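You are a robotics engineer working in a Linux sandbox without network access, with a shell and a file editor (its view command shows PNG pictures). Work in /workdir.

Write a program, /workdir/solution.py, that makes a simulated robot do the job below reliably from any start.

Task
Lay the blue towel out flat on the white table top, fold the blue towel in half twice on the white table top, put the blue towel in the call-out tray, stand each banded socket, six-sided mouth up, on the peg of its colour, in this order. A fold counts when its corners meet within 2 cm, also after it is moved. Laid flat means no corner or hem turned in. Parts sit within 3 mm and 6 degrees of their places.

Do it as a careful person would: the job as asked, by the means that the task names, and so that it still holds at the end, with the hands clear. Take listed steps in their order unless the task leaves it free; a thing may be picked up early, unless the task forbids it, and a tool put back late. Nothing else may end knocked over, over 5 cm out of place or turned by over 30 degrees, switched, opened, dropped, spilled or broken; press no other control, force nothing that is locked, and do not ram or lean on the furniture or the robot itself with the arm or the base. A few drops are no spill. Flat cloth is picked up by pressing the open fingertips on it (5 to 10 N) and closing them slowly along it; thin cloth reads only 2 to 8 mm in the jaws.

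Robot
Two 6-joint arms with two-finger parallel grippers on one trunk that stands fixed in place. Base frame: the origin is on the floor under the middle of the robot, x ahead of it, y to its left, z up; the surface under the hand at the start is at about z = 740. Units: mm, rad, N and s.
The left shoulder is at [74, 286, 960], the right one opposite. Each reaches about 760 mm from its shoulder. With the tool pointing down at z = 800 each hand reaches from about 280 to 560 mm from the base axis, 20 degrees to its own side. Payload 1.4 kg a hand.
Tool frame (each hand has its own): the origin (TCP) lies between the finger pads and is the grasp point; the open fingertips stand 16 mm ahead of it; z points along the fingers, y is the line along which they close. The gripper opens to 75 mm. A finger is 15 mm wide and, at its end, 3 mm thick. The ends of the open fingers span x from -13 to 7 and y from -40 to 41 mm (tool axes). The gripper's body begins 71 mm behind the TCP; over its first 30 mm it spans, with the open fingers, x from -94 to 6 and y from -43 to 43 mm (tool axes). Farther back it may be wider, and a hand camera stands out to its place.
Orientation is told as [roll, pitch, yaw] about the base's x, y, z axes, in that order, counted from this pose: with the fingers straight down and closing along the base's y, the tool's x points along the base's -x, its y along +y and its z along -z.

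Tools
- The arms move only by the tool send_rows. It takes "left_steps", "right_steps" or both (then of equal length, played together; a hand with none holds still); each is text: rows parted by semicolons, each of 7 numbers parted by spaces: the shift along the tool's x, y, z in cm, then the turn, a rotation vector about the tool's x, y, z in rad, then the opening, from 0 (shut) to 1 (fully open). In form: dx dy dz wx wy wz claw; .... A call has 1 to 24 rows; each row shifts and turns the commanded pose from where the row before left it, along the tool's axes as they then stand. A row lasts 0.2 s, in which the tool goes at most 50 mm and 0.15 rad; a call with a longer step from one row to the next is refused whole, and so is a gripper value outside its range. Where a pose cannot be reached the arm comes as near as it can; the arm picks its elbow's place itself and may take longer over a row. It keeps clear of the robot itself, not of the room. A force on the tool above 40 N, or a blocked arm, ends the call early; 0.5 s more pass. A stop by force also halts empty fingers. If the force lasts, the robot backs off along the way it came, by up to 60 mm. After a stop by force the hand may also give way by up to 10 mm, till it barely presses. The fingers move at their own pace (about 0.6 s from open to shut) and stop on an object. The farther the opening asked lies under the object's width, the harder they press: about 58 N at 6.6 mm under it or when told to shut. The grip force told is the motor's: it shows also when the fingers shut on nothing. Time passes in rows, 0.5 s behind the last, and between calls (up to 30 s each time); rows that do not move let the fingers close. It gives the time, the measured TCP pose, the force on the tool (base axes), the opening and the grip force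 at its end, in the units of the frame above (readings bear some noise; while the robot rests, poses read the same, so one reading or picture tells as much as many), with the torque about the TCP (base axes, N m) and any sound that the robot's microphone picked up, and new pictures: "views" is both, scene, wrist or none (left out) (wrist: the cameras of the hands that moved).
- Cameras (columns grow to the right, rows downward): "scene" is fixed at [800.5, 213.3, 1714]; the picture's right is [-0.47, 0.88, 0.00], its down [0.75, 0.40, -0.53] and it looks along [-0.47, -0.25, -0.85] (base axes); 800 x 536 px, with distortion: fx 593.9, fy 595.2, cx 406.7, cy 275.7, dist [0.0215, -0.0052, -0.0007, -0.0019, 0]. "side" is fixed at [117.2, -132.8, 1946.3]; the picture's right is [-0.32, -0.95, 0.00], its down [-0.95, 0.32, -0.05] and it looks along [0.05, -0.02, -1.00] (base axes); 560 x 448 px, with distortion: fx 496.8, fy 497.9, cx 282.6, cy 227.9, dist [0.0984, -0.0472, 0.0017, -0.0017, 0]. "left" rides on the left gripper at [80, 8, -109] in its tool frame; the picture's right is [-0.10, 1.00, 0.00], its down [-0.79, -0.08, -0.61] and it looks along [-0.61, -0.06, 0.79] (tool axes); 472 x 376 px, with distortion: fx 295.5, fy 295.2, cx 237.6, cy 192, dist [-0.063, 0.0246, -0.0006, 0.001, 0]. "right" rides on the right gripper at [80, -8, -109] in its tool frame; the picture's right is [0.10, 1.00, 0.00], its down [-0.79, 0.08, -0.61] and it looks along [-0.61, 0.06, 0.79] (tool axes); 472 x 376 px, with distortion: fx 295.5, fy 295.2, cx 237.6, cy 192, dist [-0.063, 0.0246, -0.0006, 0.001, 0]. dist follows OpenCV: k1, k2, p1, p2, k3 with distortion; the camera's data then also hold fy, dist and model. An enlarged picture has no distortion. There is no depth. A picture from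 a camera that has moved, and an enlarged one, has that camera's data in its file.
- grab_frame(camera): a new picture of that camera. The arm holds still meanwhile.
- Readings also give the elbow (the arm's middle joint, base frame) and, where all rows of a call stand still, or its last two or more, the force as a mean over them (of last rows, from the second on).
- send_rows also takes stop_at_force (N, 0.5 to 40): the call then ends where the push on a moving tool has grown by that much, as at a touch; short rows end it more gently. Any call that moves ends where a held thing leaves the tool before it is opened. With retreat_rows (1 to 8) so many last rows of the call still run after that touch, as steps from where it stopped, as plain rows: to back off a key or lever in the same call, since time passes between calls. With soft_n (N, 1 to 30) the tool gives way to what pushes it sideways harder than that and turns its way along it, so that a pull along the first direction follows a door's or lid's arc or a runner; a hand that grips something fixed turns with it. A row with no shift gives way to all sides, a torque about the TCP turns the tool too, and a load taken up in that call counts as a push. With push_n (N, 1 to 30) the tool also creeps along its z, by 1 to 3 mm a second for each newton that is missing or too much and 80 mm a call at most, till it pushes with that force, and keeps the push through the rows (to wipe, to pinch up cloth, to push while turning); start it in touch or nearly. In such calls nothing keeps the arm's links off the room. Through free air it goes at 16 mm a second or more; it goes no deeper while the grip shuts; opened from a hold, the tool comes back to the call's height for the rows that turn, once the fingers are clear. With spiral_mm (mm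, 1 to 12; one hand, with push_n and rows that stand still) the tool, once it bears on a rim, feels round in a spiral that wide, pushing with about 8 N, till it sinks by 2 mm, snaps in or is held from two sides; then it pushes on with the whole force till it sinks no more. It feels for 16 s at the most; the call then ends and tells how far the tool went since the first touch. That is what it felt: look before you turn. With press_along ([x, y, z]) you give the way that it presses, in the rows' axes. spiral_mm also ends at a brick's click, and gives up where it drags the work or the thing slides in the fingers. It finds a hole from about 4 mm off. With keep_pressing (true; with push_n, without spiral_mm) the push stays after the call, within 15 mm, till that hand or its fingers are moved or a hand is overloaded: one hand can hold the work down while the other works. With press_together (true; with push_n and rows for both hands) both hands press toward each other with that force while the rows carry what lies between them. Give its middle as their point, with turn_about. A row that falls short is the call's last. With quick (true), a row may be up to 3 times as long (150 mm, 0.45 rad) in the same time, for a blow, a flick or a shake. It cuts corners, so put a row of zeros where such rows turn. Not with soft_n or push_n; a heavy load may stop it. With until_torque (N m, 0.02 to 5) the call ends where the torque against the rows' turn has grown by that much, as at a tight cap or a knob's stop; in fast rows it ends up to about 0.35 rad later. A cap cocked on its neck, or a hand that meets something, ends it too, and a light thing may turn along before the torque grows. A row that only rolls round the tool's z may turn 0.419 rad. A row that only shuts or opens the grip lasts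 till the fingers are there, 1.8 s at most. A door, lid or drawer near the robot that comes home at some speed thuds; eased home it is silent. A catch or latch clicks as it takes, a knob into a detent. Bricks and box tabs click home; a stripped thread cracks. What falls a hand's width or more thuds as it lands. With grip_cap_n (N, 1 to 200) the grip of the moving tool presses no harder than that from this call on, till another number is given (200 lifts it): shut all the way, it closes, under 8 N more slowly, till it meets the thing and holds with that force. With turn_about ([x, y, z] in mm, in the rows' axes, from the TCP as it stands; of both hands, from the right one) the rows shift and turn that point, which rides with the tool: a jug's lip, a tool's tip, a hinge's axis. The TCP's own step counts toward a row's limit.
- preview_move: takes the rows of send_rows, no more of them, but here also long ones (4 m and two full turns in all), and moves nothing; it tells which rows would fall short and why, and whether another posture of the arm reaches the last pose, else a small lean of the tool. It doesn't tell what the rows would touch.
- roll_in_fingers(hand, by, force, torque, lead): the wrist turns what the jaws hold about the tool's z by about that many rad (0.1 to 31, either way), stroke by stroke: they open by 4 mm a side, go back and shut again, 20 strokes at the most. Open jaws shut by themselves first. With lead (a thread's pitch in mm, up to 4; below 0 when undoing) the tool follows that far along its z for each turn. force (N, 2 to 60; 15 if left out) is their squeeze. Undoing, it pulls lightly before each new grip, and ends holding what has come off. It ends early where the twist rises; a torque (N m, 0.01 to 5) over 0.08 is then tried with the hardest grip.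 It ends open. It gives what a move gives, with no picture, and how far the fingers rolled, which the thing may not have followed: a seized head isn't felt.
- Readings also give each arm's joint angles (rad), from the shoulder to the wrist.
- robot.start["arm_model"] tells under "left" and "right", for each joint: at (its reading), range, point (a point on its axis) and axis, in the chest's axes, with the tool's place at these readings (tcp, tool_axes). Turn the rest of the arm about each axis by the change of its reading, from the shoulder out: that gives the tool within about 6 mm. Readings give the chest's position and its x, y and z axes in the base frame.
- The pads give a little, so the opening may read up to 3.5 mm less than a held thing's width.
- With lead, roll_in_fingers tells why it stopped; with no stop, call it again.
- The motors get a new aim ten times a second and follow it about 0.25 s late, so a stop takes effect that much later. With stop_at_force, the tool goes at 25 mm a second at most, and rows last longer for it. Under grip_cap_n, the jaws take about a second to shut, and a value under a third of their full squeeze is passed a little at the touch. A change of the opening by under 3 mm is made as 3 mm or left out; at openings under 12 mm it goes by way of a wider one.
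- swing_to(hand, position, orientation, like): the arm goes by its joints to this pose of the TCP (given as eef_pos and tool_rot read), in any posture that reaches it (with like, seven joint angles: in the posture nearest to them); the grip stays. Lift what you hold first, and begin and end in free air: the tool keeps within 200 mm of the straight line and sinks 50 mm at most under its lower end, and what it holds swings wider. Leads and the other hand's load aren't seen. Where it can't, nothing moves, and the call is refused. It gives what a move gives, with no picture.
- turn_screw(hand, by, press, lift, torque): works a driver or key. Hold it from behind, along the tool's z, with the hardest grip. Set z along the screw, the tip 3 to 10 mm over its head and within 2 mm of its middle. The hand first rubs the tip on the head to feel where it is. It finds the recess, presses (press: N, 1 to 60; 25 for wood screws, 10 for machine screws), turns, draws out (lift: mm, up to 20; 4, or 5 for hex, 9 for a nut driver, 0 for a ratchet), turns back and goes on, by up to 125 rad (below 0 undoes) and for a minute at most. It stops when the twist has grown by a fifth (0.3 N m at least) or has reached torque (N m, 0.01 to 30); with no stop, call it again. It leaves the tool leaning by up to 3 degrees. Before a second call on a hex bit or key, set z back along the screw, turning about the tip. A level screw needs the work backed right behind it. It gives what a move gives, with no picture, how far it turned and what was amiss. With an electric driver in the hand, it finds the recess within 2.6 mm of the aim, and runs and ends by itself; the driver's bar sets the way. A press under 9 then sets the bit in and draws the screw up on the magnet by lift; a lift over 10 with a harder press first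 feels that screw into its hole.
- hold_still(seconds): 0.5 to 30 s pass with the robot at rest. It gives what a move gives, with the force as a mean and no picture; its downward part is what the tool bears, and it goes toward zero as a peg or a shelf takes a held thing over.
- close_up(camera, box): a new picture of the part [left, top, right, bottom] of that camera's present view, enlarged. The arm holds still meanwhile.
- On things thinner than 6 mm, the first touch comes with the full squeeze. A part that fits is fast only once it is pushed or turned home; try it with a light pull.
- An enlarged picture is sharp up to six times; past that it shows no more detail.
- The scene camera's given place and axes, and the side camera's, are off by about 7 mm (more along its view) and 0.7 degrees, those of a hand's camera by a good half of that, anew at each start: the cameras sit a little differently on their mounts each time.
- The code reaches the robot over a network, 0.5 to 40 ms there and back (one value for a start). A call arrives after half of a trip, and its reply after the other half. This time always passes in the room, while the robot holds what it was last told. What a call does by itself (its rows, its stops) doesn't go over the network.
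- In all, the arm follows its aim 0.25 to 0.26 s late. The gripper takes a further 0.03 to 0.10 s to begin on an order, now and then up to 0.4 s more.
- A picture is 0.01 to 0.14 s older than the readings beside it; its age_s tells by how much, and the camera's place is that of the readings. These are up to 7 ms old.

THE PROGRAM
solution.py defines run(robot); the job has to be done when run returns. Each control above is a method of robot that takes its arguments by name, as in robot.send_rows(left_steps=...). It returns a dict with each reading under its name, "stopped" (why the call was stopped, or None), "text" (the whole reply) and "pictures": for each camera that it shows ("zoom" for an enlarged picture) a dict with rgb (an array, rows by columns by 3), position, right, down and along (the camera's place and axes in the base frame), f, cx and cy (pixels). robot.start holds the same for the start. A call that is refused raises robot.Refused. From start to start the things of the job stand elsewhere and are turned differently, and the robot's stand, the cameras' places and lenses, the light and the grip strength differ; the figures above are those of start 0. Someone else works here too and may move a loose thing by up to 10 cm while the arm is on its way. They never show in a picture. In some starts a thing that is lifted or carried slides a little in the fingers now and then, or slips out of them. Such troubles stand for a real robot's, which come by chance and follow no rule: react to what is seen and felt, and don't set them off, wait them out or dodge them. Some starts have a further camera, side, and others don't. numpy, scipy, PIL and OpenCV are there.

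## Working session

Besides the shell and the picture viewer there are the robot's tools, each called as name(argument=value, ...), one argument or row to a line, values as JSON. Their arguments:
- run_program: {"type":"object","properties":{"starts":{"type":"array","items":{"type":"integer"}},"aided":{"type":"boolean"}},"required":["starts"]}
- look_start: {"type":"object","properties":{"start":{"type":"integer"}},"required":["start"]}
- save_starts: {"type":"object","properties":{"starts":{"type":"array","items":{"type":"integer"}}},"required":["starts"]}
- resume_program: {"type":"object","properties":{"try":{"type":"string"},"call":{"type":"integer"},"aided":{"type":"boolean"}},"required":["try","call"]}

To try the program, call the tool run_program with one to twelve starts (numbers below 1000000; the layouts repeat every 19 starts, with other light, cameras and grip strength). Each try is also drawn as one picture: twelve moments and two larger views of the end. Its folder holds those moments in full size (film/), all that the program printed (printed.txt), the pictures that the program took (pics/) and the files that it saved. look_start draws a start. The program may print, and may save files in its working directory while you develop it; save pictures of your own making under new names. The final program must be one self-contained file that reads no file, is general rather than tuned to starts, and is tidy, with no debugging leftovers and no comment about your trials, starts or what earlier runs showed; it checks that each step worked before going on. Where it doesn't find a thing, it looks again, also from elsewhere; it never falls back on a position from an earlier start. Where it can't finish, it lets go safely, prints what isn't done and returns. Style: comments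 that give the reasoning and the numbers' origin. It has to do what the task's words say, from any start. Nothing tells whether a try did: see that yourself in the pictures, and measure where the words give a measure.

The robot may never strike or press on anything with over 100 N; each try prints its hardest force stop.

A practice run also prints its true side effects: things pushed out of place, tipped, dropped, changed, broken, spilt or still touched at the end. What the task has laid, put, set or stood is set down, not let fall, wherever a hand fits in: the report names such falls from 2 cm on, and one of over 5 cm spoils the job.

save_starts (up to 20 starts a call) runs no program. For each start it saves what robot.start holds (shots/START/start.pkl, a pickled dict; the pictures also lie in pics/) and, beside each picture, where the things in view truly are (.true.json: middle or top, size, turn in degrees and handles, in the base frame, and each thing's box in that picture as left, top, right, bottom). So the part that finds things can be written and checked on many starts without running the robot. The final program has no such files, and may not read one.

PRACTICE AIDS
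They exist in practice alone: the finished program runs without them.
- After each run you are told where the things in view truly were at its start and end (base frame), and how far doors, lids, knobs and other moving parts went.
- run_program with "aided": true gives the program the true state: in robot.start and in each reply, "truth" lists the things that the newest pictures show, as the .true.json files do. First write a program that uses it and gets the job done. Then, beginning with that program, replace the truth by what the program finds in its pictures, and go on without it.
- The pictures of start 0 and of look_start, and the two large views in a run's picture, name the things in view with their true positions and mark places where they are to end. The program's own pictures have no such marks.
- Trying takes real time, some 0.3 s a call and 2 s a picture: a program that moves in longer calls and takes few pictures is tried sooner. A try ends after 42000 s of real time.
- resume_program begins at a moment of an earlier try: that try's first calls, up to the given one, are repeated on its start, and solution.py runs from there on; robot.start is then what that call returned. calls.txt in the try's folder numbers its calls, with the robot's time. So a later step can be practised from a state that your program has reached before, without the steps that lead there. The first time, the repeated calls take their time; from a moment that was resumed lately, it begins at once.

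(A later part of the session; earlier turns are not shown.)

```bash
cd /workdir && cat src/40_rail.py src/45_table.py src/50_outline.py
```

```text
# ----------------------------------------------------------------------------------------------
# The tray's peg rail, and calibration on it
# ----------------------------------------------------------------------------------------------

# The rail's frame: origin on the middle disc, x toward the tray's bay, y toward the red end.
# Its measures (mm) and colours were taken from close-ups of the tray.
COLOURS = ('red', 'blue', 'green', 'yellow', 'purple', 'orange', 'white', 'black', 'pink')
DISC_RGB = np.array([(220, 70, 60), (80, 130, 220), (70, 190, 110), (240, 225, 110), (160, 110, 215),
                     (235, 140, 80), (240, 240, 240), (60, 60, 62), (235, 130, 205)], float)
RAIL_GREY = 115.0
RAIL_Z = TABLE_Z + 14.0
PEG_PITCH, PEG_RADIUS, PEG_HEIGHT, DISC_RADIUS = 35.1, 4.5, 14.0, 14.45
STRIP_NEAR, STRIP_FAR = -20.7, -37.0  # the white strip with the numbers
PEGS = np.array([[0.0, (4 - k) * PEG_PITCH, 0.0] for k in range(9)])
TRAY_X, TRAY_Y = (-44.0, 226.0), 165.0
BAY_CENTRE = np.array([125.0, 0.0, TABLE_Z + 4 - RAIL_Z])


class Rail:
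    def __init__(self, x, y, yaw):
        self.origin, self.yaw = np.array([x, y, RAIL_Z]), yaw
        self.R = rot([0, 0, yaw])

    def place(self, local):
        return self.origin + np.asarray(local, float) @ self.R.T

    def local(self, points):
        return (np.asarray(points, float) - self.origin) @ self.R

    def tray_gap(self, points):
        """Distance of points from the tray, on the table."""
        x, y, _ = np.moveaxis(self.local(points), -1, 0)
        return np.hypot(np.maximum(np.maximum(TRAY_X[0] - x, x - TRAY_X[1]), 0), np.maximum(np.abs(y) - TRAY_Y, 0))

    def covers(self, points):
        """Which points lie on the rail, whose blue and purple discs could pass for cloth."""
        x, y, _ = np.moveaxis(self.local(points), -1, 0)
        return (np.abs(x) < 28) & (np.abs(y) < TRAY_Y - 25)

    def seen_from(self, view):
        """The view with its pose told in the rail's frame."""
        return View(view.picture, self.local(view.p), self.R.T @ view.R)


def chroma(rgb):
    r, g, b = np.moveaxis(rgb, -1, 0)
    return np.stack([r - g, b - g, (r + g + b) / 6], -1).astype(np.float32)


def search_rail(view, around, reach, yaws):
    """Matches a drawing of the rail against the view from above. Returns its score and the rail."""
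    cell = 3.0
    plan = Plan(at_height(around, RAIL_Z), reach + 168, cell)
    seen = chroma(np.nan_to_num(view.sample(plan.points()), nan=RAIL_GREY))
    grid = Plan([0, 0, 0], 168, cell).points()
    best = (-1.0, None)
    for yaw in yaws:
        local = grid @ rot([0, 0, yaw])
        drawn = np.full(local.shape, RAIL_GREY)
        drawn[local[..., 0] < STRIP_NEAR] = 215
        for peg, colour in zip(PEGS, DISC_RGB):
            drawn[dist(local, peg) < DISC_RADIUS] = colour
            drawn[dist(local, peg) < PEG_RADIUS] = 50
        inside = (local[..., 0] > STRIP_FAR) & (local[..., 0] < 20) & (np.abs(local[..., 1]) < 158)
        drawn = chroma(drawn)
        drawn = (drawn - drawn[inside].mean(0)) * inside[..., None]
        score = cv2.matchTemplate(seen, drawn, cv2.TM_CCORR) / (drawn ** 2).sum()
        _, top, _, where = cv2.minMaxLoc(score)
        if top > best[0]:
            best = top, Rail(*plan.place(np.array(where) + 168 / cell)[:2], yaw)
    return best


def rail_outline():
    """Points on the discs' rims and the strip's edge, their normals and the colour step across them."""
    ring = np.array([toward(a) for a in np.linspace(0, 2 * np.pi, 28, endpoint=False)])
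    along = np.arange(-150, 151, 6.0)
    points = [peg + DISC_RADIUS * ring for peg in PEGS] + [np.c_[0 * along + STRIP_NEAR, along, 0 * along]]
    normals = [ring] * 9 + [np.tile([-1.0, 0, 0], (len(along), 1))]
    steps = [np.tile(unit(RAIL_GREY - c), (len(ring), 1)) for c in DISC_RGB] + [np.tile(unit([1, 1, 1]), (len(along), 1))]
    return np.vstack(points), np.vstack(normals), np.vstack(steps)


def peak_of(curves, steps):
    """Place (between samples) and height of each curve's highest point."""
    rows = np.arange(len(curves))
    i = np.clip(curves.argmax(1), 1, len(steps) - 2)
    a, b, c = curves[rows, i - 1], curves[rows, i], curves[rows, i + 1]
    return steps[i] + (steps[1] - steps[0]) * np.clip(0.5 * (a - c) / np.minimum(a - 2 * b + c, -1e-6), -1, 1), b


def fit_rail(view, reaches=(6, 4, 2.5, 1.5), spread=(30, 30, 30, 0.1, 0.1, 0.1)):
    """Refines a view's pose in the rail's frame on the rail's edges.

    Returns the view, its pose's covariance and the number of edge points that fit.
    """
    points, normals, steps = rail_outline()
    zero, spread, total = np.zeros(3), np.array(spread, float), np.zeros(6)
    for reach in reaches:
        across = np.arange(-reach - 1, reach + 1.01, 0.25)
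        profile = (view.sample(points[:, None] + normals[:, None] * across[:, None]) * steps[:, None]).sum(-1)
        slope = np.nan_to_num(ndimage.gaussian_filter1d(profile, 2.5, order=1, axis=1))[:, 4:-4]
        offset, strength = peak_of(slope, across[4:-4])
        ok = (strength > 2.0) & (np.abs(offset) < reach - 0.3)
        found = points[ok] + normals[ok] * offset[ok, None]
        pixels = view.pixels(found)
        tangent = view.pixels(found + 0.5 * np.cross(UP, normals[ok])) - pixels
        normal = tangent[:, ::-1] * [1, -1] / np.maximum(np.linalg.norm(tangent, axis=1, keepdims=True), 1e-9)
        grain = max(0.4, 0.3 * view.focal[0] / np.linalg.norm(view.p))  # 0.4 px, or 0.3 mm if that is more

        def misfit(step):
            off = ((view.moved(step, zero).pixels(points[ok]) - pixels) * normal).sum(1) / grain
            return np.r_[off, (total + step) / spread]

        fit = least_squares(misfit, np.zeros(6), loss='soft_l1' if reach > 3 else 'cauchy', x_scale=spread)
        view, total = view.moved(fit.x, zero), total + fit.x
    return view, np.linalg.inv(fit.jac.T @ fit.jac + np.diag(spread ** -2)), int((np.abs(fit.fun[:-6]) < 1.5).sum())


def find_finger_apexes(views, expected):
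    """The fingers ride with the camera, so their outline is the edge that all of its pictures share."""
    # Outline of the finger on the picture's left, in px from its apex; the other is its mirror image.
    outline = np.array([(-17.7, 20), (-2.5, 1), (-1, 0), (1.5, 0), (3.3, 1), (4.6, 4), (7.2, 20)])
    apexes = []
    for (u, v), mirror in zip(np.round(expected).astype(int), (1, -1)):
        kernel = np.zeros((2, 45 * 8, 45 * 8), np.float32)
        for a, b in zip(outline, outline[1:]):
            outward = unit((b - a)[::-1] * [1, -1]) * [mirror, 1]
            for point in np.linspace(a, b, 8 * int(np.linalg.norm(b - a)), endpoint=False) * [mirror, 1]:
                column, row = np.round(8 * (point + 22.5)).astype(int)
                kernel[:, row, column] += outward * (3 if point[1] < 4 else 1)
        kernel = kernel.reshape(2, 45, 8, 45, 8).sum((2, 4))
        patches = np.log(20.0 + np.array([view.rgb[v - 34:v + 35, u - 34:u + 35].mean(-1) for view in views]))
        slopes = [np.median(ndimage.gaussian_filter(patches, (0, 0.8, 0.8), order), 0) for order in ((0, 0, 1), (0, 1, 0))]
        score = sum(cv2.matchTemplate(s.astype(np.float32), k, cv2.TM_CCORR) for s, k in zip(slopes, kernel))
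        row, column = np.unravel_index(score.argmax(), score.shape)
        steps = np.arange(-12.0, 13)  # the rail alone gives the mount to some 3 mm, or 7 px
        apexes.append([u + peak_of(score[None, row], steps)[0][0], v + peak_of(score.T[None, column], steps)[0][0]])
    return np.array(apexes)


class Calibration:
    """Brings both arms and the fixed cameras into one frame by pictures of the rail."""
    FIXED_SPREAD = np.r_[7.0, 7.0, 10.0, 0.01, 0.01, 0.01]  # in the camera's axes: 7 mm, 0.7 degrees (task)
    # What the arm's model leaves unexplained in one picture: play in the joints, noise of the readings.
    SLACK = np.diag(np.r_[0.7, 0.7, 0.7, 0.004, 0.004, 0.004] ** 2)

    def __init__(self, rig):
        self.rig = rig
        self.rail = None
        self.reported = dict(rig.fixed)
        self.sightings = []
        self.apexes = {}

    def run(self):
        self.rig.park()
        self.rail = self.locate_rail()
        for name in self.rig.fixed:
            corners = self.rail.place([(x, y, 0) for x in (-70, 50) for y in (-190, 190)])
            self.add(name, self.rig.look_at(name, corners))
        for hand in HANDS:
            self.calibrate(hand)

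    def locate_rail(self):
        """Searches the fixed cameras' pictures, then those of the hands from a few places."""
        def views():
            for name in self.rig.fixed:
                yield self.rig.look(name)
            for hand, yaw in (('left', 0.2), ('left', -0.5), ('right', 0.5), ('right', -0.2)):
                self.rig.move({hand: self.rig.way_to(hand, at_height(SHOULDER[hand] + 260 * toward(yaw), 990), aim(yaw, 0.2))})
                yield self.rig.look(hand)
                self.rig.park()

        for view in views():
            score, rail = search_rail(view, [450, 0, 0], 700, np.radians(np.arange(-180, 180, 5)))
            if score > 0.3:
                _, rail = search_rail(view, rail.origin, 30, rail.yaw + np.radians(np.arange(-4, 5)))
                if fit_rail(rail.seen_from(view))[2] > 100:
                    return rail
        raise GiveUp('the tray with its pegs was not found')

    def add(self, name, view):
        """Notes where the view shows the rail, if it shows enough of it."""
        # In a flat view, the wrist's error of up to 8 degrees stretches the rail, so tilts are tried too.
        across = unit(np.cross(self.rail.origin - view.p, UP))
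        tilts = np.arange(-0.15, 0.16, 0.025) if name in HANDS else [0.0]
        tried = [view.moved(np.r_[0, 0, 0, across * tilt], view.p) for tilt in tilts]
        yaws = self.rail.yaw + np.radians(np.arange(-12, 13, 3))
        (score, rail), tilted = max(((search_rail(t, self.rail.origin, 54, yaws), t) for t in tried), key=lambda found: found[0][0])
        fitted, covariance, count = fit_rail(rail.seen_from(tilted), spread=(30, 30, 30, 0.15, 0.15, 0.15))
        if score < 0.2 or count < 150:
            return False
        joints = self.rig.joints(name) if name in HANDS else None
        self.sightings.append((name, joints, fitted, np.linalg.inv(np.linalg.cholesky(4 * covariance + self.SLACK))))
        return True

    def postures(self, hand):
        """Poses that see the rail and differ in each wrist joint and in the arm's stretch."""
        bearing = heading(self.rail.origin - SHOULDER[hand])
        for yaw, lean, tilt, far in ((0.0, 0.1, 0.0, 0), (0.7, 0.0, 0.0, 60), (0.5, 0.55, 0.3, 0), (0.0, 0.75, 0.0, 0),
                                     (-0.5, 0.45, -0.3, 40), (-0.8, -0.1, 0.0, 0), (0.0, -0.25, 0.0, 90),
                                     (0.3, 0.3, -0.25, 100), (-0.3, 0.6, 0.25, 80)):
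            choices = []
            for more in np.arange(0, 0.75, 0.15):
                for turn in (1.0, 0.6, 0.3):
                    R = aim(bearing + yaw * turn, lean + more) @ rot([tilt, 0, 0])
                    sight = R @ unit([-0.4, 0, 0.94])  # through the part of the picture that is clear of the fingers
                    for span in np.arange(250.0, 520, 30):
                        camera = self.rail.origin - sight * (span + far)
                        tip = camera + R @ (FINGER_END - self.rig.arms[hand].mount[0])
                        if min(tip[2], camera[2] - 40) > TABLE_Z + 135 and min(camera[0], tip[0] - 40) > 190 \
                                and self.rig.room(hand, tip, R) > 0.15:
                            choices.append((span + 300 * more - 200 * turn, tip, R))
                            break
            if choices:
                yield min(choices, key=lambda choice: choice[0])[1:]

    def calibrate(self, hand):
        rig, views, good = self.rig, [], 0
        for pose in self.postures(hand):
            rig.move({hand: rig.way_to(hand, *pose)}, speed=240, rest=1)
            views.append(rig.look(hand))
            if self.add(hand, views[-1]):
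                good += 1
                self.solve()
            if good == 7:
                break
        if good < 3:
            raise GiveUp('the %s hand could not be calibrated on the peg rail' % hand)
        lens = View(views[0].picture, *rig.arms[hand].camera_in_tool())
        self.apexes[hand] = find_finger_apexes(views, lens.pixels(FINGER_APEX))
        self.solve()
        rig.park([hand])

    def fixed_pose(self, name, error):
        view = self.reported[name]
        return view.p + view.R @ error[:3], view.R @ rot(error[3:])

    def solve(self):
        arms, names = self.rig.arms, list(self.reported)
        usual = np.r_[self.rail.origin[:2], self.rail.yaw, Arm.USUAL, Arm.USUAL, np.zeros(6 * len(names))]
        spread = np.r_[100, 100, 0.3, Arm.SPREAD, Arm.SPREAD, np.tile(self.FIXED_SPREAD, len(names))]

        def unpack(x):
            parts = np.split(usual + x * spread, np.cumsum([3, 18, 18] + [6] * len(names))[:-1])
            return Rail(*parts[0]), dict(zip(HANDS + tuple(names), parts[1:]))

        def misfit(x):
            rail, errors = unpack(x)
            out = [x]
            for name, joints, fitted, weight in self.sightings:
                p, R = arms[name].camera_pose(joints, errors[name]) if name in HANDS else self.fixed_pose(name, errors[name])
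                Q = rail.R.T @ R @ fitted.R.T
                off = weight @ np.r_[rail.local(p) - Q @ fitted.p, cv2.Rodrigues(Q)[0].ravel()]
                out.append(off / (1 + (off @ off) / 25) ** 0.25)  # a false sighting must not rule the fit
            for hand, apexes in self.apexes.items():
                lens = View(self.rig.lenses[hand].picture, *arms[hand].camera_in_tool(errors[hand]))
                off = (lens.pixels(FINGER_APEX) - apexes) / 0.8
                out.append((off / (1 + (off * off).sum(1, keepdims=True) / 9) ** 0.25).ravel())
            return np.concatenate(out)

        self.rail, errors = unpack(least_squares(misfit, np.zeros(len(usual)), max_nfev=15).x)
        for hand in HANDS:
            arms[hand].error = errors[hand]
        for name in names:
            self.rig.fixed[name] = View(self.reported[name].picture, *self.fixed_pose(name, errors[name]))


# ----------------------------------------------------------------------------------------------
# The room on the table
# ----------------------------------------------------------------------------------------------

class TableEdge:
    """The table's front edge: the one long line before the tray that all views put in the same place."""

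    def __init__(self, rail, views):
        """`views` have their poses in the rail's frame."""
        across, along = np.arange(-380.0, -80), np.arange(-420.0, 200, 8)
        best = (-1.0, 0.0, 0.0)
        for slant in np.arange(-0.2, 0.201, 0.01):  # the tray may stand some 10 degrees askew
            points = at_height(np.stack(np.broadcast_arrays(across + slant * along[:, None], along[:, None]), -1), TABLE_Z - RAIL_Z)
            votes = 0
            for view in views:
                light = np.log(20 + view.sample(points).mean(-1))
                slope = np.abs(ndimage.gaussian_filter1d(light, 1.5, order=1, axis=1))
                line = np.nan_to_num(np.minimum(slope, 0.015)).mean(0)
                votes = votes + ndimage.maximum_filter1d(line - ndimage.median_filter(line, 31), 5)
            votes = votes * (np.abs(across - across.mean()) < 130)  # the filters fail at the ends
            best = max(best, (votes.max(), across[votes.argmax()], slant))
        self.point = rail.place([best[1], 0, 0])
        self.inward = rail.R @ unit([1, -best[2], 0])

    def depth(self, points):
        return (np.asarray(points, float) - self.point) @ self.inward


class Lane:
    """Where the towel is laid out: from its near left corner, `out` runs away from the robot and
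    `side` to the right. The left hand holds the left end, the right hand the right end."""

    def __init__(self, rail, edge, sockets):
        x, y, yaw = (a.reshape(-1, 1) for a in np.meshgrid(np.arange(195.0, 400, 10), np.arange(-450.0, 450, 10),
                                                           np.arange(-0.6, 0.61, 0.05)))
        origin = np.c_[x, y, 0 * x + CLOTH_Z]
        out, side = np.c_[np.cos(yaw), np.sin(yaw), 0 * x], np.c_[np.sin(yaw), -np.cos(yaw), 0 * x]
        near_left, far_left = origin, origin + TOWEL_SHORT * out
        near_right, far_right = near_left + TOWEL_DIAGONAL * side, far_left + TOWEL_DIAGONAL * side
        corners = np.array([near_left, far_left, near_right, far_right])
        beside = np.abs(rail.local(corners)[..., 1]).min(0) - TRAY_Y
        one_side = np.ptp(np.sign(rail.local(corners)[..., 1]), axis=0) == 0
        # 45 mm before the chest leaves room for the gripper's body over the near hem.
        fits = one_side & (beside > 55) & (edge.depth(corners).min(0) > 30) & (corners[..., 0].min(0) >= CHEST[1, 0] + 45)
        # The near corners are pinched, which takes 100 mm more of the reach than letting go does.
        strain = np.max([dist(near_left, SHOULDER['left']) + 100, dist(far_left, SHOULDER['left']),
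                         dist(near_right, SHOULDER['right']) + 60, dist(far_right, SHOULDER['right']), dist(far_left, SHOULDER['right'])], 0)
        cost = np.maximum(strain, 560) + 0.1 * strain + 60 * np.abs(yaw[:, 0]) + 1e4 * ~fits
        for socket in sockets:  # one that stands in the way has to be moved first
            cost = cost + 15 * (self.gap_of(socket - origin, out, side) < SOCKET_BERTH)
        best = cost.argmin()
        if not fits[best]:
            raise GiveUp('there is no room on the table to lay the towel out')
        self.origin, self.out, self.side = origin[best], out[best], side[best]

    @staticmethod
    def gap_of(offset, out, side):
        u, v = (offset * out).sum(-1), (offset * side).sum(-1)
        return np.hypot(u - np.clip(u, 0, TOWEL_SHORT), v - np.clip(v, 0, TOWEL_DIAGONAL))

    def gap(self, points):
        return self.gap_of(points - self.origin, self.out, self.side)

    def place(self, out, side, height=0.0):
        return self.origin + out * self.out + side * self.side + height * UP


SOCKET_BERTH = 65.0  # between a socket's middle and the cloth, as the hanging towel swings and flares


# ----------------------------------------------------------------------------------------------
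# The towel's outline on the table
# ----------------------------------------------------------------------------------------------

TOWEL_LONG, TOWEL_SHORT = 432.0, 294.0  # measured on the flat towel
TOWEL_DIAGONAL = np.hypot(TOWEL_LONG, TOWEL_SHORT)
CLOTH_Z = TABLE_Z + 2.0


def blueness(view):
    """About 0.5 on the towel, 0.25 in its sheen and 0 on the table, whatever the colour cast."""
    r, g, b = np.moveaxis(np.log(cv2.GaussianBlur(view.rgb.astype(np.float32), (0, 0), 0.7) + 6), -1, 0)
    grey = (np.abs(b - r) < 0.35) & (np.abs(b - g) < 0.2) & (g > np.log(50))
    cast = [np.median(d[grey]) if grey.any() else 0.0 for d in (b - r, b - g)]
    return np.minimum(0.55 * (b - r - cast[0]), 1.2 * (b - g - cast[1]))


class Corner:
    """A point that juts out of the outline. `trust` tells how much it looks like a true corner."""

    def __init__(self, point, sides, trust):
        self.point, self.sides, self.trust = point, sides, trust


class Outline:
    """The blue patch nearest to a place, as one view shows it on the table."""

    def __init__(self, view, near, half, tray, least_area=8000.0):
        self.view = view
        self.plan = Plan(at_height(near, CLOTH_Z), half, 1.0)
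        points = self.plan.points()
        values = view.sample(points, blueness(view))
        blue = cv2.morphologyEx(np.uint8((np.nan_to_num(values) > 0.17) & ~tray(points)), cv2.MORPH_OPEN, np.ones((3, 3), np.uint8))
        patches = [c[:, 0] for c in cv2.findContours(blue, cv2.RETR_EXTERNAL, cv2.CHAIN_APPROX_NONE)[0]
                   if cv2.contourArea(c) > least_area]
        self.found = bool(patches)
        if not self.found:
            return
        patch = min(patches, key=lambda c: dist(self.plan.place(c), near).min())
        self.mask = cv2.fillPoly(np.zeros_like(blue), [patch], 1)
        self.depths = cv2.distanceTransform(np.pad(self.mask, 1), cv2.DIST_L2, 5)[1:-1, 1:-1]
        self.area = float(self.mask.sum())
        rim = self.plan.place(patch)
        length = np.r_[0, np.cumsum(dist(rim, np.roll(rim, -1, 0)))]
        closed = np.vstack([rim, rim[:1]])
        self.rim = np.stack([np.interp(np.arange(0, length[-1], 1.05), length, c) for c in closed.T], 1)  # about 1 mm apart
        self.middle = self.plan.place(np.argwhere(self.mask).mean(0)[::-1])

    def depth(self, points):
        """How far inside the outline the points lie."""
        cells = self.plan.cells(points)
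        return ndimage.map_coordinates(self.depths, [cells[..., 1], cells[..., 0]], order=1)

    def extreme(self, direction):
        return self.rim[(self.rim @ direction).argmax()]

    def corners(self):
        """A true corner is a sharp right angle between straight hems; the end of a fold seldom is."""
        rim = ndimage.gaussian_filter1d(self.rim, 1.0, axis=0, mode='wrap')
        before, after = np.roll(rim, 22, 0) - rim, np.roll(rim, -22, 0) - rim
        angle = np.arccos(np.clip((before * after).sum(1) / np.linalg.norm(before, axis=1) / np.linalg.norm(after, axis=1), -1, 1))
        tips = np.flatnonzero((angle == ndimage.minimum_filter1d(angle, 35, mode='wrap')) & (angle < 2.5)
                              & (self.depth(rim + (before + after) / 3) > 0.5))
        corners = []
        for tip in tips:
            lines = [rim[(tip + way * np.arange(5, 36)) % len(rim)] for way in (-1, 1)]
            sides = [unit(line[-8:].mean(0) - line[:8].mean(0)) for line in lines]
            bow = sum(np.cross(line - line.mean(0), side)[:, 2].std() for line, side in zip(lines, sides))
            along = np.linalg.lstsq(np.stack([sides[0], -sides[1]], 1), lines[1].mean(0) - lines[0].mean(0), rcond=None)[0]
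            apex = lines[0].mean(0) + along[0] * sides[0]
            blunt = dist(apex, self.rim).min()
            skew = np.degrees(np.arcsin(np.clip(sides[0] @ sides[1], -1, 1)))
            trust = 1 / (1 + (skew / 14) ** 2 + (bow / 1.5) ** 2 + (blunt / 4) ** 2)
            corners.append(Corner(apex if blunt < 4 else rim[tip], sides, trust))
        return corners

    def rectangle(self, along):
        """Where the hems of a four-sided outline meet. The first side runs nearest to `along`, and the
        third corner lies to the left of it."""
        box = at_height(cv2.boxPoints(cv2.minAreaRect(self.rim[:, :2].astype(np.float32))), CLOTH_Z)
        if np.cross(box[1] - box[0], box[2] - box[1])[2] < 0:
            box = box[::-1]
        box = np.roll(box, -np.argmax([unit(b - a) @ along for a, b in zip(box, np.roll(box, -1, 0))]), 0)
        corners = []
        for k, corner in enumerate(box):
            ways = unit(box[k - 1] - corner), unit(box[(k + 1) % 4] - corner)
            u, v = ((self.rim - corner) @ way for way in ways)
            hems = u[(v > 20) & (v < 75) & (u < v)], v[(u > 20) & (u < 75) & (v < u)]
            corners.append(corner + sum(way * (np.median(hem) if len(hem) else 0) for way, hem in zip(ways, hems)))
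        return np.array(corners)

    def pinch_spot(self, near, R, opening, inset, free):
        """The spot nearest to a point where both fingertips stand `inset` inside the cloth, or None."""
        spots = Plan(at_height(near, CLOTH_Z), 100, 2.0).points().reshape(-1, 3)
        half = R[:, 1] * (opening + 3) / 2  # a fingertip is 3 mm thick and 15 wide
        wide = np.cross(R[:, 1], UP) * 7.5
        spots = spots[np.minimum.reduce([self.depth(spots + k * half + j * wide) for k in (-1, 0, 1) for j in (-1, 1)]) >= inset]
        behind = -R[:, 2] * 35 / -R[2, 2]  # where the fingers pass the height of a socket
        spots = spots[np.all([free(spots + k * half + j * behind) for k in (-1, 1) for j in (0, 1)], 0)]
        return spots[dist(spots, near).argmin()] if len(spots) else None

    def as_seen(self, spot, view, clear):
        """Where a hand's camera shows a spot of this outline, or None if the towel has been moved."""
        rim = ndimage.gaussian_filter1d(self.rim, 3.0, axis=0, mode='wrap')
        normals = np.cross(np.roll(rim, -4, 0) - np.roll(rim, 4, 0), UP)[::4]
        rim, normals = rim[::4], normals / np.linalg.norm(normals, axis=1, keepdims=True)
        normals *= np.sign(np.mean(self.depth(rim - 4 * normals) - self.depth(rim + 4 * normals)))
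        across = np.arange(-20, 20.1, 0.5)
        lines = rim[:, None] + normals[:, None] * across[:, None]
        shown = clear(lines).all(1)
        if shown.sum() < 20:
            return None
        rim, normals = rim[shown], normals[shown]
        offset, fall = peak_of(-ndimage.gaussian_filter1d(view.sample(lines[shown], blueness(view)), 2.0, order=1, axis=1), across)
        found, nadir = rim + normals * offset[:, None], at_height(view.p, CLOTH_Z)
        spread = np.array([8.0, 8.0, 0.02, 0.025])  # shift, turn, and scale from an error in the camera's height

        def misfit(x):
            placed = spot + (rim - spot) @ rot([0, 0, x[2]]).T + [x[0], x[1], 0]
            return np.r_[((nadir + (placed - nadir) * (1 + x[3]) - found) * normals).sum(1) * (fall > 0.01) / 2, x / spread]

        fit = least_squares(misfit, np.zeros(4), loss='soft_l1', x_scale=spread)
        agree = (np.abs(fit.fun[:-4]) < 2) & (fall > 0.01)
        print('as_seen', fmt(fit.x, 3), len(agree), '%.2f' % agree.mean())
        return spot + [fit.x[0], fit.x[1], 0] if agree.mean() > 0.6 else None


def lowest_point(views, held, clear_of_fingers):
    """The lowest point of the cloth that hangs from `held`, carved from a hand camera's views, or None.

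    A single view gives no depth; the cloth is then taken to hang straight under the hand.
    """
    cell = 3.0
    points = Plan(at_height(held, 0), 135, cell).points() + np.arange(held[2] - 545, held[2] - 150, cell)[:, None, None, None] * UP
    cloth, seen = np.ones(points.shape[:-1], bool), 0
    for view in views:
        # The tip is often pale with sheen. So is a window, but not in the same place from all sides.
        blue = view.sample(points, cv2.dilate(np.float32(blueness(view) > 0.11), np.ones((5, 5), np.uint8)))
        clear = clear_of_fingers(view, points)
        cloth &= ~clear | (blue > 0.5)
        seen = seen + clear
    if len(views) == 1:
        cloth &= np.abs((points - held) @ unit(at_height(held - views[0].p, 0))) < 6
    parts, count = ndimage.label(cloth & (seen >= min(len(views), 3)), np.ones((3, 3, 3)))
    if not count:
        return None
    sizes = np.bincount(parts.ravel())
    towel = points[(parts > 0) & (sizes[parts] > 0.1 * sizes[1:].max())]
    bottom = towel[:, 2].min()
    tip = towel[towel[:, 2].argmin()]
    return at_height(towel[(towel[:, 2] < bottom + 20) & (dist(towel, tip) < 25)].mean(0), bottom + cell)
```

```bash
cd /workdir && cat src/60_towel.py src/62_lay.py
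```

```text
# ----------------------------------------------------------------------------------------------
# Taking hold of the towel and letting it go
# ----------------------------------------------------------------------------------------------

PINCH_OPENING = 48.0  # the towel is stiff: between fingers much closer than 40 mm it does not buckle up
PINCH_FORCE = 7.0     # the task asks for 5 to 10 N
INSET = 9.0           # of the fingertips from the outline
HELD = INSET + 1.5 + PINCH_OPENING  # from the hem to where the cloth leaves the inner finger
SET_DOWN = 8.0        # height of the fingers' ends over the cloth's bed when they let go
SLOW = 60.0           # mm/s near things: the arm stops 0.25 s late, and at this pace stays well under 100 N
ARM_GAP = 60.0


class Cloth:
    def __init__(self, shop):
        self.shop, self.rig, self.lane = shop, shop.rig, shop.lane
        self.middle = shop.lane.place(TOWEL_SHORT / 2, 100)

    def survey(self, park=True):
        """The towel's outlines in the fixed cameras, the one seen most from above first."""
        rig, shop = self.rig, self.shop
        if park:
            rig.park()
        for half in (340, 520):
            square = [self.middle + (x, y, 0) for x in (-half, half) for y in (-half, half)]
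            views = [rig.look_at(name, square) for name in rig.fixed]
            outlines = [o for o in (Outline(view, self.middle, half + 100, shop.rail.covers) for view in views) if o.found]
            whole = [o for o in outlines if self.in_full_view(o)]
            if whole or not park:
                break
        outlines = sorted(whole or outlines, key=lambda o: -unit(o.view.p - o.middle)[2])
        if not outlines:
            raise GiveUp('the towel was not found')
        self.middle = outlines[0].middle
        return outlines

    def in_full_view(self, outline):
        arms = np.vstack([self.rig.body(hand, *self.rig.pose(hand)) for hand in HANDS])
        view, rim = outline.view, outline.rim[::10]
        sights = (rim - view.p) / np.linalg.norm(rim - view.p, axis=1, keepdims=True)
        return view.shows(rim, 3).all() and np.linalg.norm(np.cross(sights[:, None], arms - view.p), axis=-1).min() > 40

    def holds(self, hand):
        return self.rig.jaws[hand] == 0 and self.rig.opening(hand) > 0.7  # empty jaws read 0, cloth 1.3 mm or more

    def plan_pinch(self, outline, hand, corner, yaw):
        """Cost, spot and tool axes of the best pinch at a corner, or None if it is out of reach.

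        The ridge should run along `yaw`, where the cloth will be pulled taut; it then leaves no pleat.
        """
        rig, best = self.rig, None
        for turn in (0, 0.25, -0.25, 0.5, -0.5, 0.8, -0.8, 1.2, -1.2, 1.57):
            for flip in (0, np.pi):
                cost = 40 * abs(turn) + 8 * flip
                spot = outline.pinch_spot(corner, aim(yaw + turn), PINCH_OPENING, INSET, self.shop.free_for_fingers)
                if spot is None or (best and cost + dist(spot, corner) >= best[0]):
                    continue
                lean = rig.least_lean(hand, [spot, spot + 40 * UP], yaw + turn + flip)
                if lean is None:
                    continue
                R = aim(yaw + turn + flip, lean)
                cost += dist(spot, corner) + 25 * abs(lean)
                if (best is None or cost < best[0]) and min(rig.arm_gap({hand: (spot + up * UP, R)}) for up in (0, 65, 130)) > ARM_GAP:
                    best = cost, spot, R
        return best

    def hover(self, hand, spot, R, height):
        """Brings the open hand over a spot. Returns its camera's view, or None if it did not get there."""
        rig = self.rig
        rig.jaws[hand] = FULL_OPENING
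        over = rig.within_reach(hand, at_height(spot, TABLE_Z + height), R)
        rig.move({hand: rig.way_to(hand, *over)}, speed=240, rest=1)
        return rig.look(hand) if rig.reached(hand, over[0]) else None

    def pinch_corners(self, grips):
        """Takes the cloth at corners: {hand: (corner, spot, axes)}. The hands' own cameras settle the last
        millimetres, and show if the towel no longer lies as it was seen."""
        for opening, inset in ((PINCH_OPENING, INSET), (PINCH_OPENING + 8, INSET + 5)):
            poses = {}
            for hand, (corner, spot, R) in grips.items():
                if not self.holds(hand):
                    view = self.hover(hand, spot, R, 65)
                    near = view and Outline(view, spot, 130, self.shop.rail.covers, least_area=1200)
                    exact = near.pinch_spot(corner, R, opening, inset, self.shop.free_for_fingers) if near and near.found else None
                    if exact is None or dist(exact, spot) > 30:
                        return False
                    poses[hand] = at_height(exact, self.shop.bed(exact)), R
            if self.close_on(poses, opening):
                return True
        return False

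    def pinch_at(self, outline, poses, height, *how):
        """Takes the flat or folded towel at given spots. `height` lets the hands' cameras see its hems."""
        exact = {}
        for hand, (spot, R) in poses.items():
            view = self.hover(hand, spot, R, height)
            spot = view and outline.as_seen(spot, view, lambda points: self.rig.clear_of_fingers(hand, view, points))
            if spot is None:
                return False
            exact[hand] = at_height(spot, TABLE_Z), R
        return self.close_on(exact, *how)

    def pressing(self, hands, force):
        down = unit(sum(self.rig.axes(hand).T @ -UP for hand in hands))
        return dict(push_n=force, press_along=down.tolist())

    def slide_jaws(self, hands, opening, along, force):
        """Opens or shuts fingertips that press on the cloth, 6 mm a row. With `along`, the hands
        move that way by half of the change, so that one finger stays where it is."""
        rig = self.rig
        rig.jaws.update({hand: opening for hand in hands})
        for _ in range(5):  # a ridge that buckles between the fingers can pass for a loss and end the call
            now = max(rig.opening(hand) for hand in hands)
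            openings = np.linspace(now, opening, int(abs(opening - now) / 6) + 2)
            steps = [(abs(b - a) / 2, b) for a, b in zip(openings, openings[1:])] + [(0, opening)] * 2
            rows = {hand: [np.r_[rig.axes(hand).T @ along * step / 10, 0, 0, 0, gap / FULL_OPENING] for step, gap in steps] for hand in hands}
            if 'left the tool' not in (rig.send(rows, **self.pressing(hands, force))['stopped'] or ''):
                break

    def close_on(self, poses, opening=PINCH_OPENING, force=PINCH_FORCE, along=np.zeros(3), thick=2.0):
        rig, hands = self.rig, list(poses)
        rig.jaws.update({hand: opening for hand in hands})
        for height, speed in ((45, 150), (thick + 12, SLOW), (thick + 5, SLOW)):  # each step makes good what the last one fell short of
            goals = {hand: [(spot + height * UP, R)] for hand, (spot, R) in poses.items()}
            if rig.move(goals, speed=speed)['stopped'] or not all(rig.reached(hand, goals[hand][0][0]) for hand in hands):
                return False
        for hand in hands:
            rig.set_jaws(hand, [opening] * 8, **self.pressing([hand], force))
        self.slide_jaws(hands, 0, along, force)
        return self.carry({hand: [(at_height(rig.tip(hand), spot[2] + 22 + thick), R)] for hand, (spot, R) in poses.items()}, speed=100)

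    def carry(self, paths, **options):
        """Moves hands that hold cloth. Tells whether they got there and all still hold it."""
        for _ in range(6):
            stopped = self.rig.move(paths, **options)['stopped']
            if not (stopped and 'left the tool' in stopped and all(map(self.holds, paths))):
                break
            # A ridge that settles in the jaws can pass for a loss and end the call; go on from there.
            passed = min(np.linalg.norm([pose[0] - self.rig.tip(hand) for pose in path], axis=1).argmin() for hand, path in paths.items())
            paths = {hand: path[passed:] for hand, path in paths.items()}
        return not stopped and all(map(self.holds, paths))

    def let_go(self, hands, along=np.zeros(3)):
        """Opens the fingers. Moving by half the opening meanwhile keeps the trailing finger at rest."""
        rig = self.rig
        rig.jaws.update({hand: PINCH_OPENING for hand in hands})
        rig.shift(hands, along * PINCH_OPENING / 2, speed=SLOW, rest=2)
        rig.shift(hands, UP * 50, speed=120)

    def spread(self, hands, along, opening, further):
        """Undoes a pinch: the fingertips press on the cloth, open, and wipe what is left of the ridge flat."""
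        rig, press = self.rig, self.pressing(hands, 5.0)
        rig.set_jaws(hands, [0] * 6, **press)
        rig.jaws.update({hand: opening for hand in hands})
        steps = [(opening / 16, opening * k / 8) for k in range(1, 9)] + [(further / 5, opening)] * 5
        rig.send({hand: [np.r_[rig.axes(hand).T @ along * step / 10, 0, 0, 0, gap / FULL_OPENING] for step, gap in steps]
                  for hand in hands}, **press)
        rig.shift(hands, UP * 60, speed=120)

    def put_down(self):
        """Lowers whatever is still held to the lane, so that nothing falls."""
        rig, lane = self.rig, self.lane
        hands = [hand for hand in HANDS if self.holds(hand)]
        rig.park([hand for hand in HANDS if hand not in hands])
        paths = {}
        for hand in hands:
            tip, way = rig.tip(hand), []
            if tip[2] > TABLE_Z + 60 or lane.gap(tip) > 30:
                side = np.clip((tip - lane.origin) @ lane.side, 40, TOWEL_LONG)
                if lane.gap(tip) > 30:  # the hanging cloth must clear the tray and the sockets
                    way = [at_height(tip, max(tip[2], TABLE_Z + 300)), lane.place(200, side, max(tip[2] - TABLE_Z, 300))]
                tip = lane.place(80, side)
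            paths[hand] = rig.carry_poses(hand, way + [at_height(tip, CLOTH_Z + 2 * SET_DOWN)], yaw_of(rig.axes(hand)))
        if hands:
            self.carry(paths, speed=120)
            self.let_go(hands)

    def hem_poses(self, span, way, inset=15.0):
        """Poses that lead the hem between the hands along (out, up) over the lane."""
        rig, lane = self.rig, self.lane
        line = rig.tip('right') - rig.tip('left')
        turn = wrap(heading(lane.side) - heading(line)) if dist(line, [0, 0]) > 150 else 0.0
        return {hand: rig.carry_poses(hand, [lane.place(out, inset + side, up) for out, up in way],
                                      yaw_of(rig.axes(hand)) + turn if turn and hand == 'right' else heading(lane.side))
                for hand, side in zip(HANDS, (0, span))}


# ----------------------------------------------------------------------------------------------
# Laying the towel out flat
# ----------------------------------------------------------------------------------------------

BITE = 18.0      # how far over its tip a hanging corner is taken
HANG_Z = 1500.0  # from here the longest hang ends at shoulder height, where level fingers reach freely
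DROP = TOWEL_SHORT - HELD  # how far the towel hangs under a pinched long hem


class Laying(Cloth):
    """Hangs the towel from a long hem and draws it onto the table, till it lies flat.

    What hung lowest comes to lie cleanly. So the towel is first drawn outward, which leaves
    clean corners on the near side, and then by those toward the robot.
    """

    def __init__(self, shop):
        super().__init__(shop)
        self.random = np.random.default_rng(0)  # varies the choice of corner, so that a failure is not repeated

    def lay_out(self):
        """Returns the flat towel's outline."""
        lane, tries, clean = self.lane, 0, False
        for _ in range(24):
            outlines = self.survey()
            outline = outlines[0]
            if self.lies_flat(outline):
                return outline
            ends = [outline.extreme(-lane.out + way * lane.side) for way in (-1, 1)]
            open_enough = outline.area > 0.55 * TOWEL_LONG * TOWEL_SHORT and dist(*ends) > 0.72 * TOWEL_LONG
            grips = [self.plan_pinch(outline, hand, end, heading(ends[1] - ends[0])) for hand, end in zip(HANDS, ends)] \
                if open_enough and tries < 5 else [None]
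            if all(grips):
                tries += 1
                corners = self.likely_corners(outlines)
                clean = clean and all(any(dist(c.point, end) < 12 and c.trust > 0.2 for c in corners) for end in ends)
                print('near hem', fmt(ends), '%.0f' % dist(*ends), clean)
                span = self.pinch_corners({hand: (end, *grip[1:]) for hand, end, grip in zip(HANDS, ends, grips)}) \
                    and self.hang(DROP + 70, taut=abs(dist(*ends) - TOWEL_LONG) < 10)
                final = clean and span and abs(span + 30 - TOWEL_LONG) < 25
            else:
                tries, final = 0, False
                span = self.take_any_corner(outlines) and self.take_lowest_corner() and self.take_long_hem()
            done = span and (self.lay_flat(span) if final else self.lay_outward(span))
            clean = done and not final
            if not done:
                print('FAILED')
                self.put_down()
        raise GiveUp('the towel would not lie flat')

    def lies_flat(self, outline):
        """A hem turned in makes a side short, a corner turned in leaves it blunt."""
        box = outline.rectangle(self.lane.side)
        short_by = np.array([TOWEL_LONG, TOWEL_SHORT] * 2) - dist(box, np.roll(box, -1, 0))
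        blunt = dist(box[:, None], outline.rim).min(1)
        print('flat? short by %s area %.3f blunt %s' % (fmt(short_by), outline.area / TOWEL_LONG / TOWEL_SHORT, fmt(blunt)))
        return outline.area > 0.975 * TOWEL_LONG * TOWEL_SHORT and np.abs(short_by).max() < 9 and blunt.max() < 8

    def likely_corners(self, outlines):
        """The first outline's corners. One that lies on the table is in the same place in all views."""
        corners = outlines[0].corners()
        for other in outlines[1:]:
            seconds = other.corners()
            for corner in corners:
                same = [c.trust for c in seconds if dist(c.point, corner.point) < 12]
                corner.trust = (corner.trust + max(same, default=0.0)) / 2
        return corners

    def take_any_corner(self, outlines):
        """The right hand pinches what looks most like a corner; the nearer it is, the longer the towel hangs."""
        outline, choices = outlines[0], []
        for corner in self.likely_corners(outlines):
            grip = self.plan_pinch(outline, 'right', corner.point, heading(corner.point - outline.middle) + np.pi / 2)
            if grip:
                worth = corner.trust + dist(corner.point, outline.middle) / 300 - grip[0] / 200 + self.random.uniform(0, 0.2)
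                choices.append((worth, corner.point, *grip[1:]))
        return bool(choices) and self.pinch_corners({'right': max(choices, key=lambda choice: choice[0])[1:]})

    def hanging_place(self):
        """A spot over the lane that is far enough from both shoulders for level fingers."""
        spots = np.array([self.lane.place(out, side) for out in range(100, 300, 20) for side in range(0, 400, 20)])
        cost = (np.abs(dist(spots, SHOULDER['left']) - 590) + 2 * np.maximum(320 - dist(spots, SHOULDER['right']), 0)
                + 2 * np.maximum(dist(spots, SHOULDER['right']) - 400, 0) + np.maximum(150 - self.shop.gap(spots), 0))
        return spots[cost.argmin()]

    def take_lowest_corner(self):
        """Wherever the towel hangs from, its lowest point is a corner. The left hand takes that in the air."""
        rig, place = self.rig, self.hanging_place()
        yaw = heading(place - SHOULDER['right'])
        if not self.carry({'right': [rig.within_reach('right', at_height(rig.tip('right'), TABLE_Z + 200), rig.axes('right')),
                                     (at_height(place, 1200), aim(yaw, 1.1)), (at_height(place, HANG_Z), aim(yaw, 1.95))]}, speed=200):
            return False
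        held = rig.tip('right')
        yaw = heading(held - SHOULDER['left'])
        lowest = at_height(held, 1030)
        for _ in range(3):
            rig.jaws['left'] = FULL_OPENING
            views = []
            for turn, back in ((0, 220), (-0.6, 190), (0.5, 190), (0, 90)):
                R = aim(yaw + turn, 1.5 if back > 100 else 1.6 + max(lowest[2] - 1020, 0) / 550)
                rig.move({'left': rig.way_to('left', lowest - back * R[:, 2], R)}, speed=240, rest=2)
                views.append(rig.look('left'))
                if turn >= 0:
                    lowest = lowest_point(views, held, lambda view, points: rig.clear_of_fingers('left', view, points))
                if lowest is None or not self.holds('right'):
                    return False
            print('lowest', fmt(lowest)); true_corners()
            rig.go('left', lowest + BITE * UP + 26 * R[:, 2], R, speed=100, rest=1)
            rig.set_jaws('left', [50, 25, 0, 0, 0])
            if self.holds('left'):
                return True
            rig.jaws['left'] = FULL_OPENING
            rig.shift('left', -130 * R[:, 2])
        return False

    def take_long_hem(self):
        """The left hand keeps its corner while the right one works round to the other end of its long hem.

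        Laid down from two hands, the hem that runs leftmost from the kept corner has no cloth on it.
        Any other hem may, and what lies on a hem stays draped over it when it is lifted. If the free
        hem is the short one, laying the towel down by it frees the long one. Returns the hands' span.
        """
        rig, lane = self.rig, self.lane
        span = self.hang(DROP + 100)
        for _ in range(3):
            short = span and span < TOWEL_SHORT
            first = self.lane_depth()
            # Under a diagonal the side corners hang 170 to 250 mm deep, under a short hem some 390.
            way = [(first, 440), (first, 410), (first - 110, 350), (40, 610 - first)] if short \
                else [(first, 290), (first, 255), (first - 150, 170), (60, 30), (40, 20)]
            if not (span and self.carry(self.hem_poses(span, way), speed=130)):
                return None
            self.let_go(['right'])
            rig.park(['right'])
            self.middle = lane.place(TOWEL_SHORT / 2, span / 2)
            # Leaning, the left hand leaves room for the right one.
            held = rig.tip('left')
            poses = [(held + rise * UP, aim(heading(lane.side) + 0.5, lean)) for lean in (0.8, 0.6, 0.4) for rise in (0, 25)]
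            if not self.carry({'left': [next((pose for pose in poses if rig.room('left', *pose) > 0.1), rig.pose('left'))]}):
                return None
            outline = self.survey(park=False)[0]
            rim = outline.rim[dist(outline.rim, held) > 150] - held
            if not len(rim):
                return None
            corner = outline.extreme(toward(max(np.arctan2(rim @ lane.out, rim @ lane.side)) + heading(lane.side) + 0.7))
            grip = self.plan_pinch(outline, 'right', corner, heading(corner - held))
            print('hem end', fmt(corner), 'dist %.0f' % dist(corner, held), grip and grip[0])
            if not (grip and self.pinch_corners({'right': (corner, *grip[1:])})):
                return None
            span = self.hang(440)
            if span is None or span > TOWEL_SHORT + 30:
                return span
        return None

    def hang(self, up, taut=False):
        """Lifts the towel between the hands and pulls it taut. Returns their span, or None if it slipped."""
        rig = self.rig
        span = np.linalg.norm(rig.tip('right') - rig.tip('left')) - (0 if taut else 10)
        ends = self.hem_poses(span, [(150, up)])
        rise = max(TABLE_Z + 190 - min(rig.tip(hand)[2] for hand in HANDS), 0)
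        if not self.carry({hand: [rig.within_reach(hand, rig.tip(hand) + rise * UP, rig.axes(hand))] + ends[hand] for hand in HANDS}, speed=170):
            return None
        span = span if taut else self.stretch()
        print('span', span); rig.look('scene'); true_corners()
        return span

    def stretch(self):
        """The right hand creeps away till the cloth is taut. The push is told beyond the joints'
        friction, which would set off a stop by force at once."""
        rig, span = self.rig, 0.0
        while all(map(self.holds, HANDS)):
            line = rig.tip('right') - rig.tip('left')
            if np.linalg.norm(line) < span + 12 or np.linalg.norm(line) > TOWEL_DIAGONAL:
                return np.linalg.norm(line) - 12  # this much the pull has stretched it
            span = np.linalg.norm(line)
            rig.set_jaws('right', [0] * 12, push_n=4.0, press_along=(rig.axes('right').T @ unit(line)).tolist())
        return None

    def lane_depth(self):
        """How far out the hanging towel may meet the table; the tray and the left arm's reach limit that."""
        for out in range(410, 270, -10):
            point = self.lane.place(out, 15, DROP + 20)
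            if self.shop.gap(self.lane.place(out, 0)) > 25 \
                    and np.allclose(self.rig.carry_poses('left', [point], heading(self.lane.side))[0][0], point):
                break
        return out

    def lay_outward(self, span):
        """The lower hem meets the table on a gentle slope, which turns it backward wherever it hangs
        between 170 and 260 mm deep. How the held hem lands does not matter."""
        last = min(self.lane_depth() - 40, 290)
        if not self.carry(self.hem_poses(span, [(0, 310), (0, 265), (140, 170), (last, 75), (last - 70, 20)]), speed=130):
            return False
        self.let_go(HANDS)
        self.middle = self.lane.place(TOWEL_SHORT / 2, span / 2)
        return True

    def lay_flat(self, span):
        """Draws the towel toward the robot. The hem hangs over the pinch's ridge like a flap; sinking
        a little backward at the end turns it forward, under the leading fingertips."""
        first = self.lane_depth()
        last = max(first - 300, 65)
        touch = first - last - 190  # the rest of the way lays the hanging length down
        way = [(first, DROP + 40), (first, DROP + 18), (first - touch, DROP - 30), (last + 40, 62), (last, 50)]
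        if not (self.carry(self.hem_poses(span, way), speed=130)
                and self.carry(self.hem_poses(span, [(last + 15, SET_DOWN)]), speed=SLOW)):
            return False
        self.spread(HANDS, -self.lane.out, PINCH_OPENING + 8, 45)
        self.middle = self.lane.place(TOWEL_SHORT / 2, span / 2)
        return True
```

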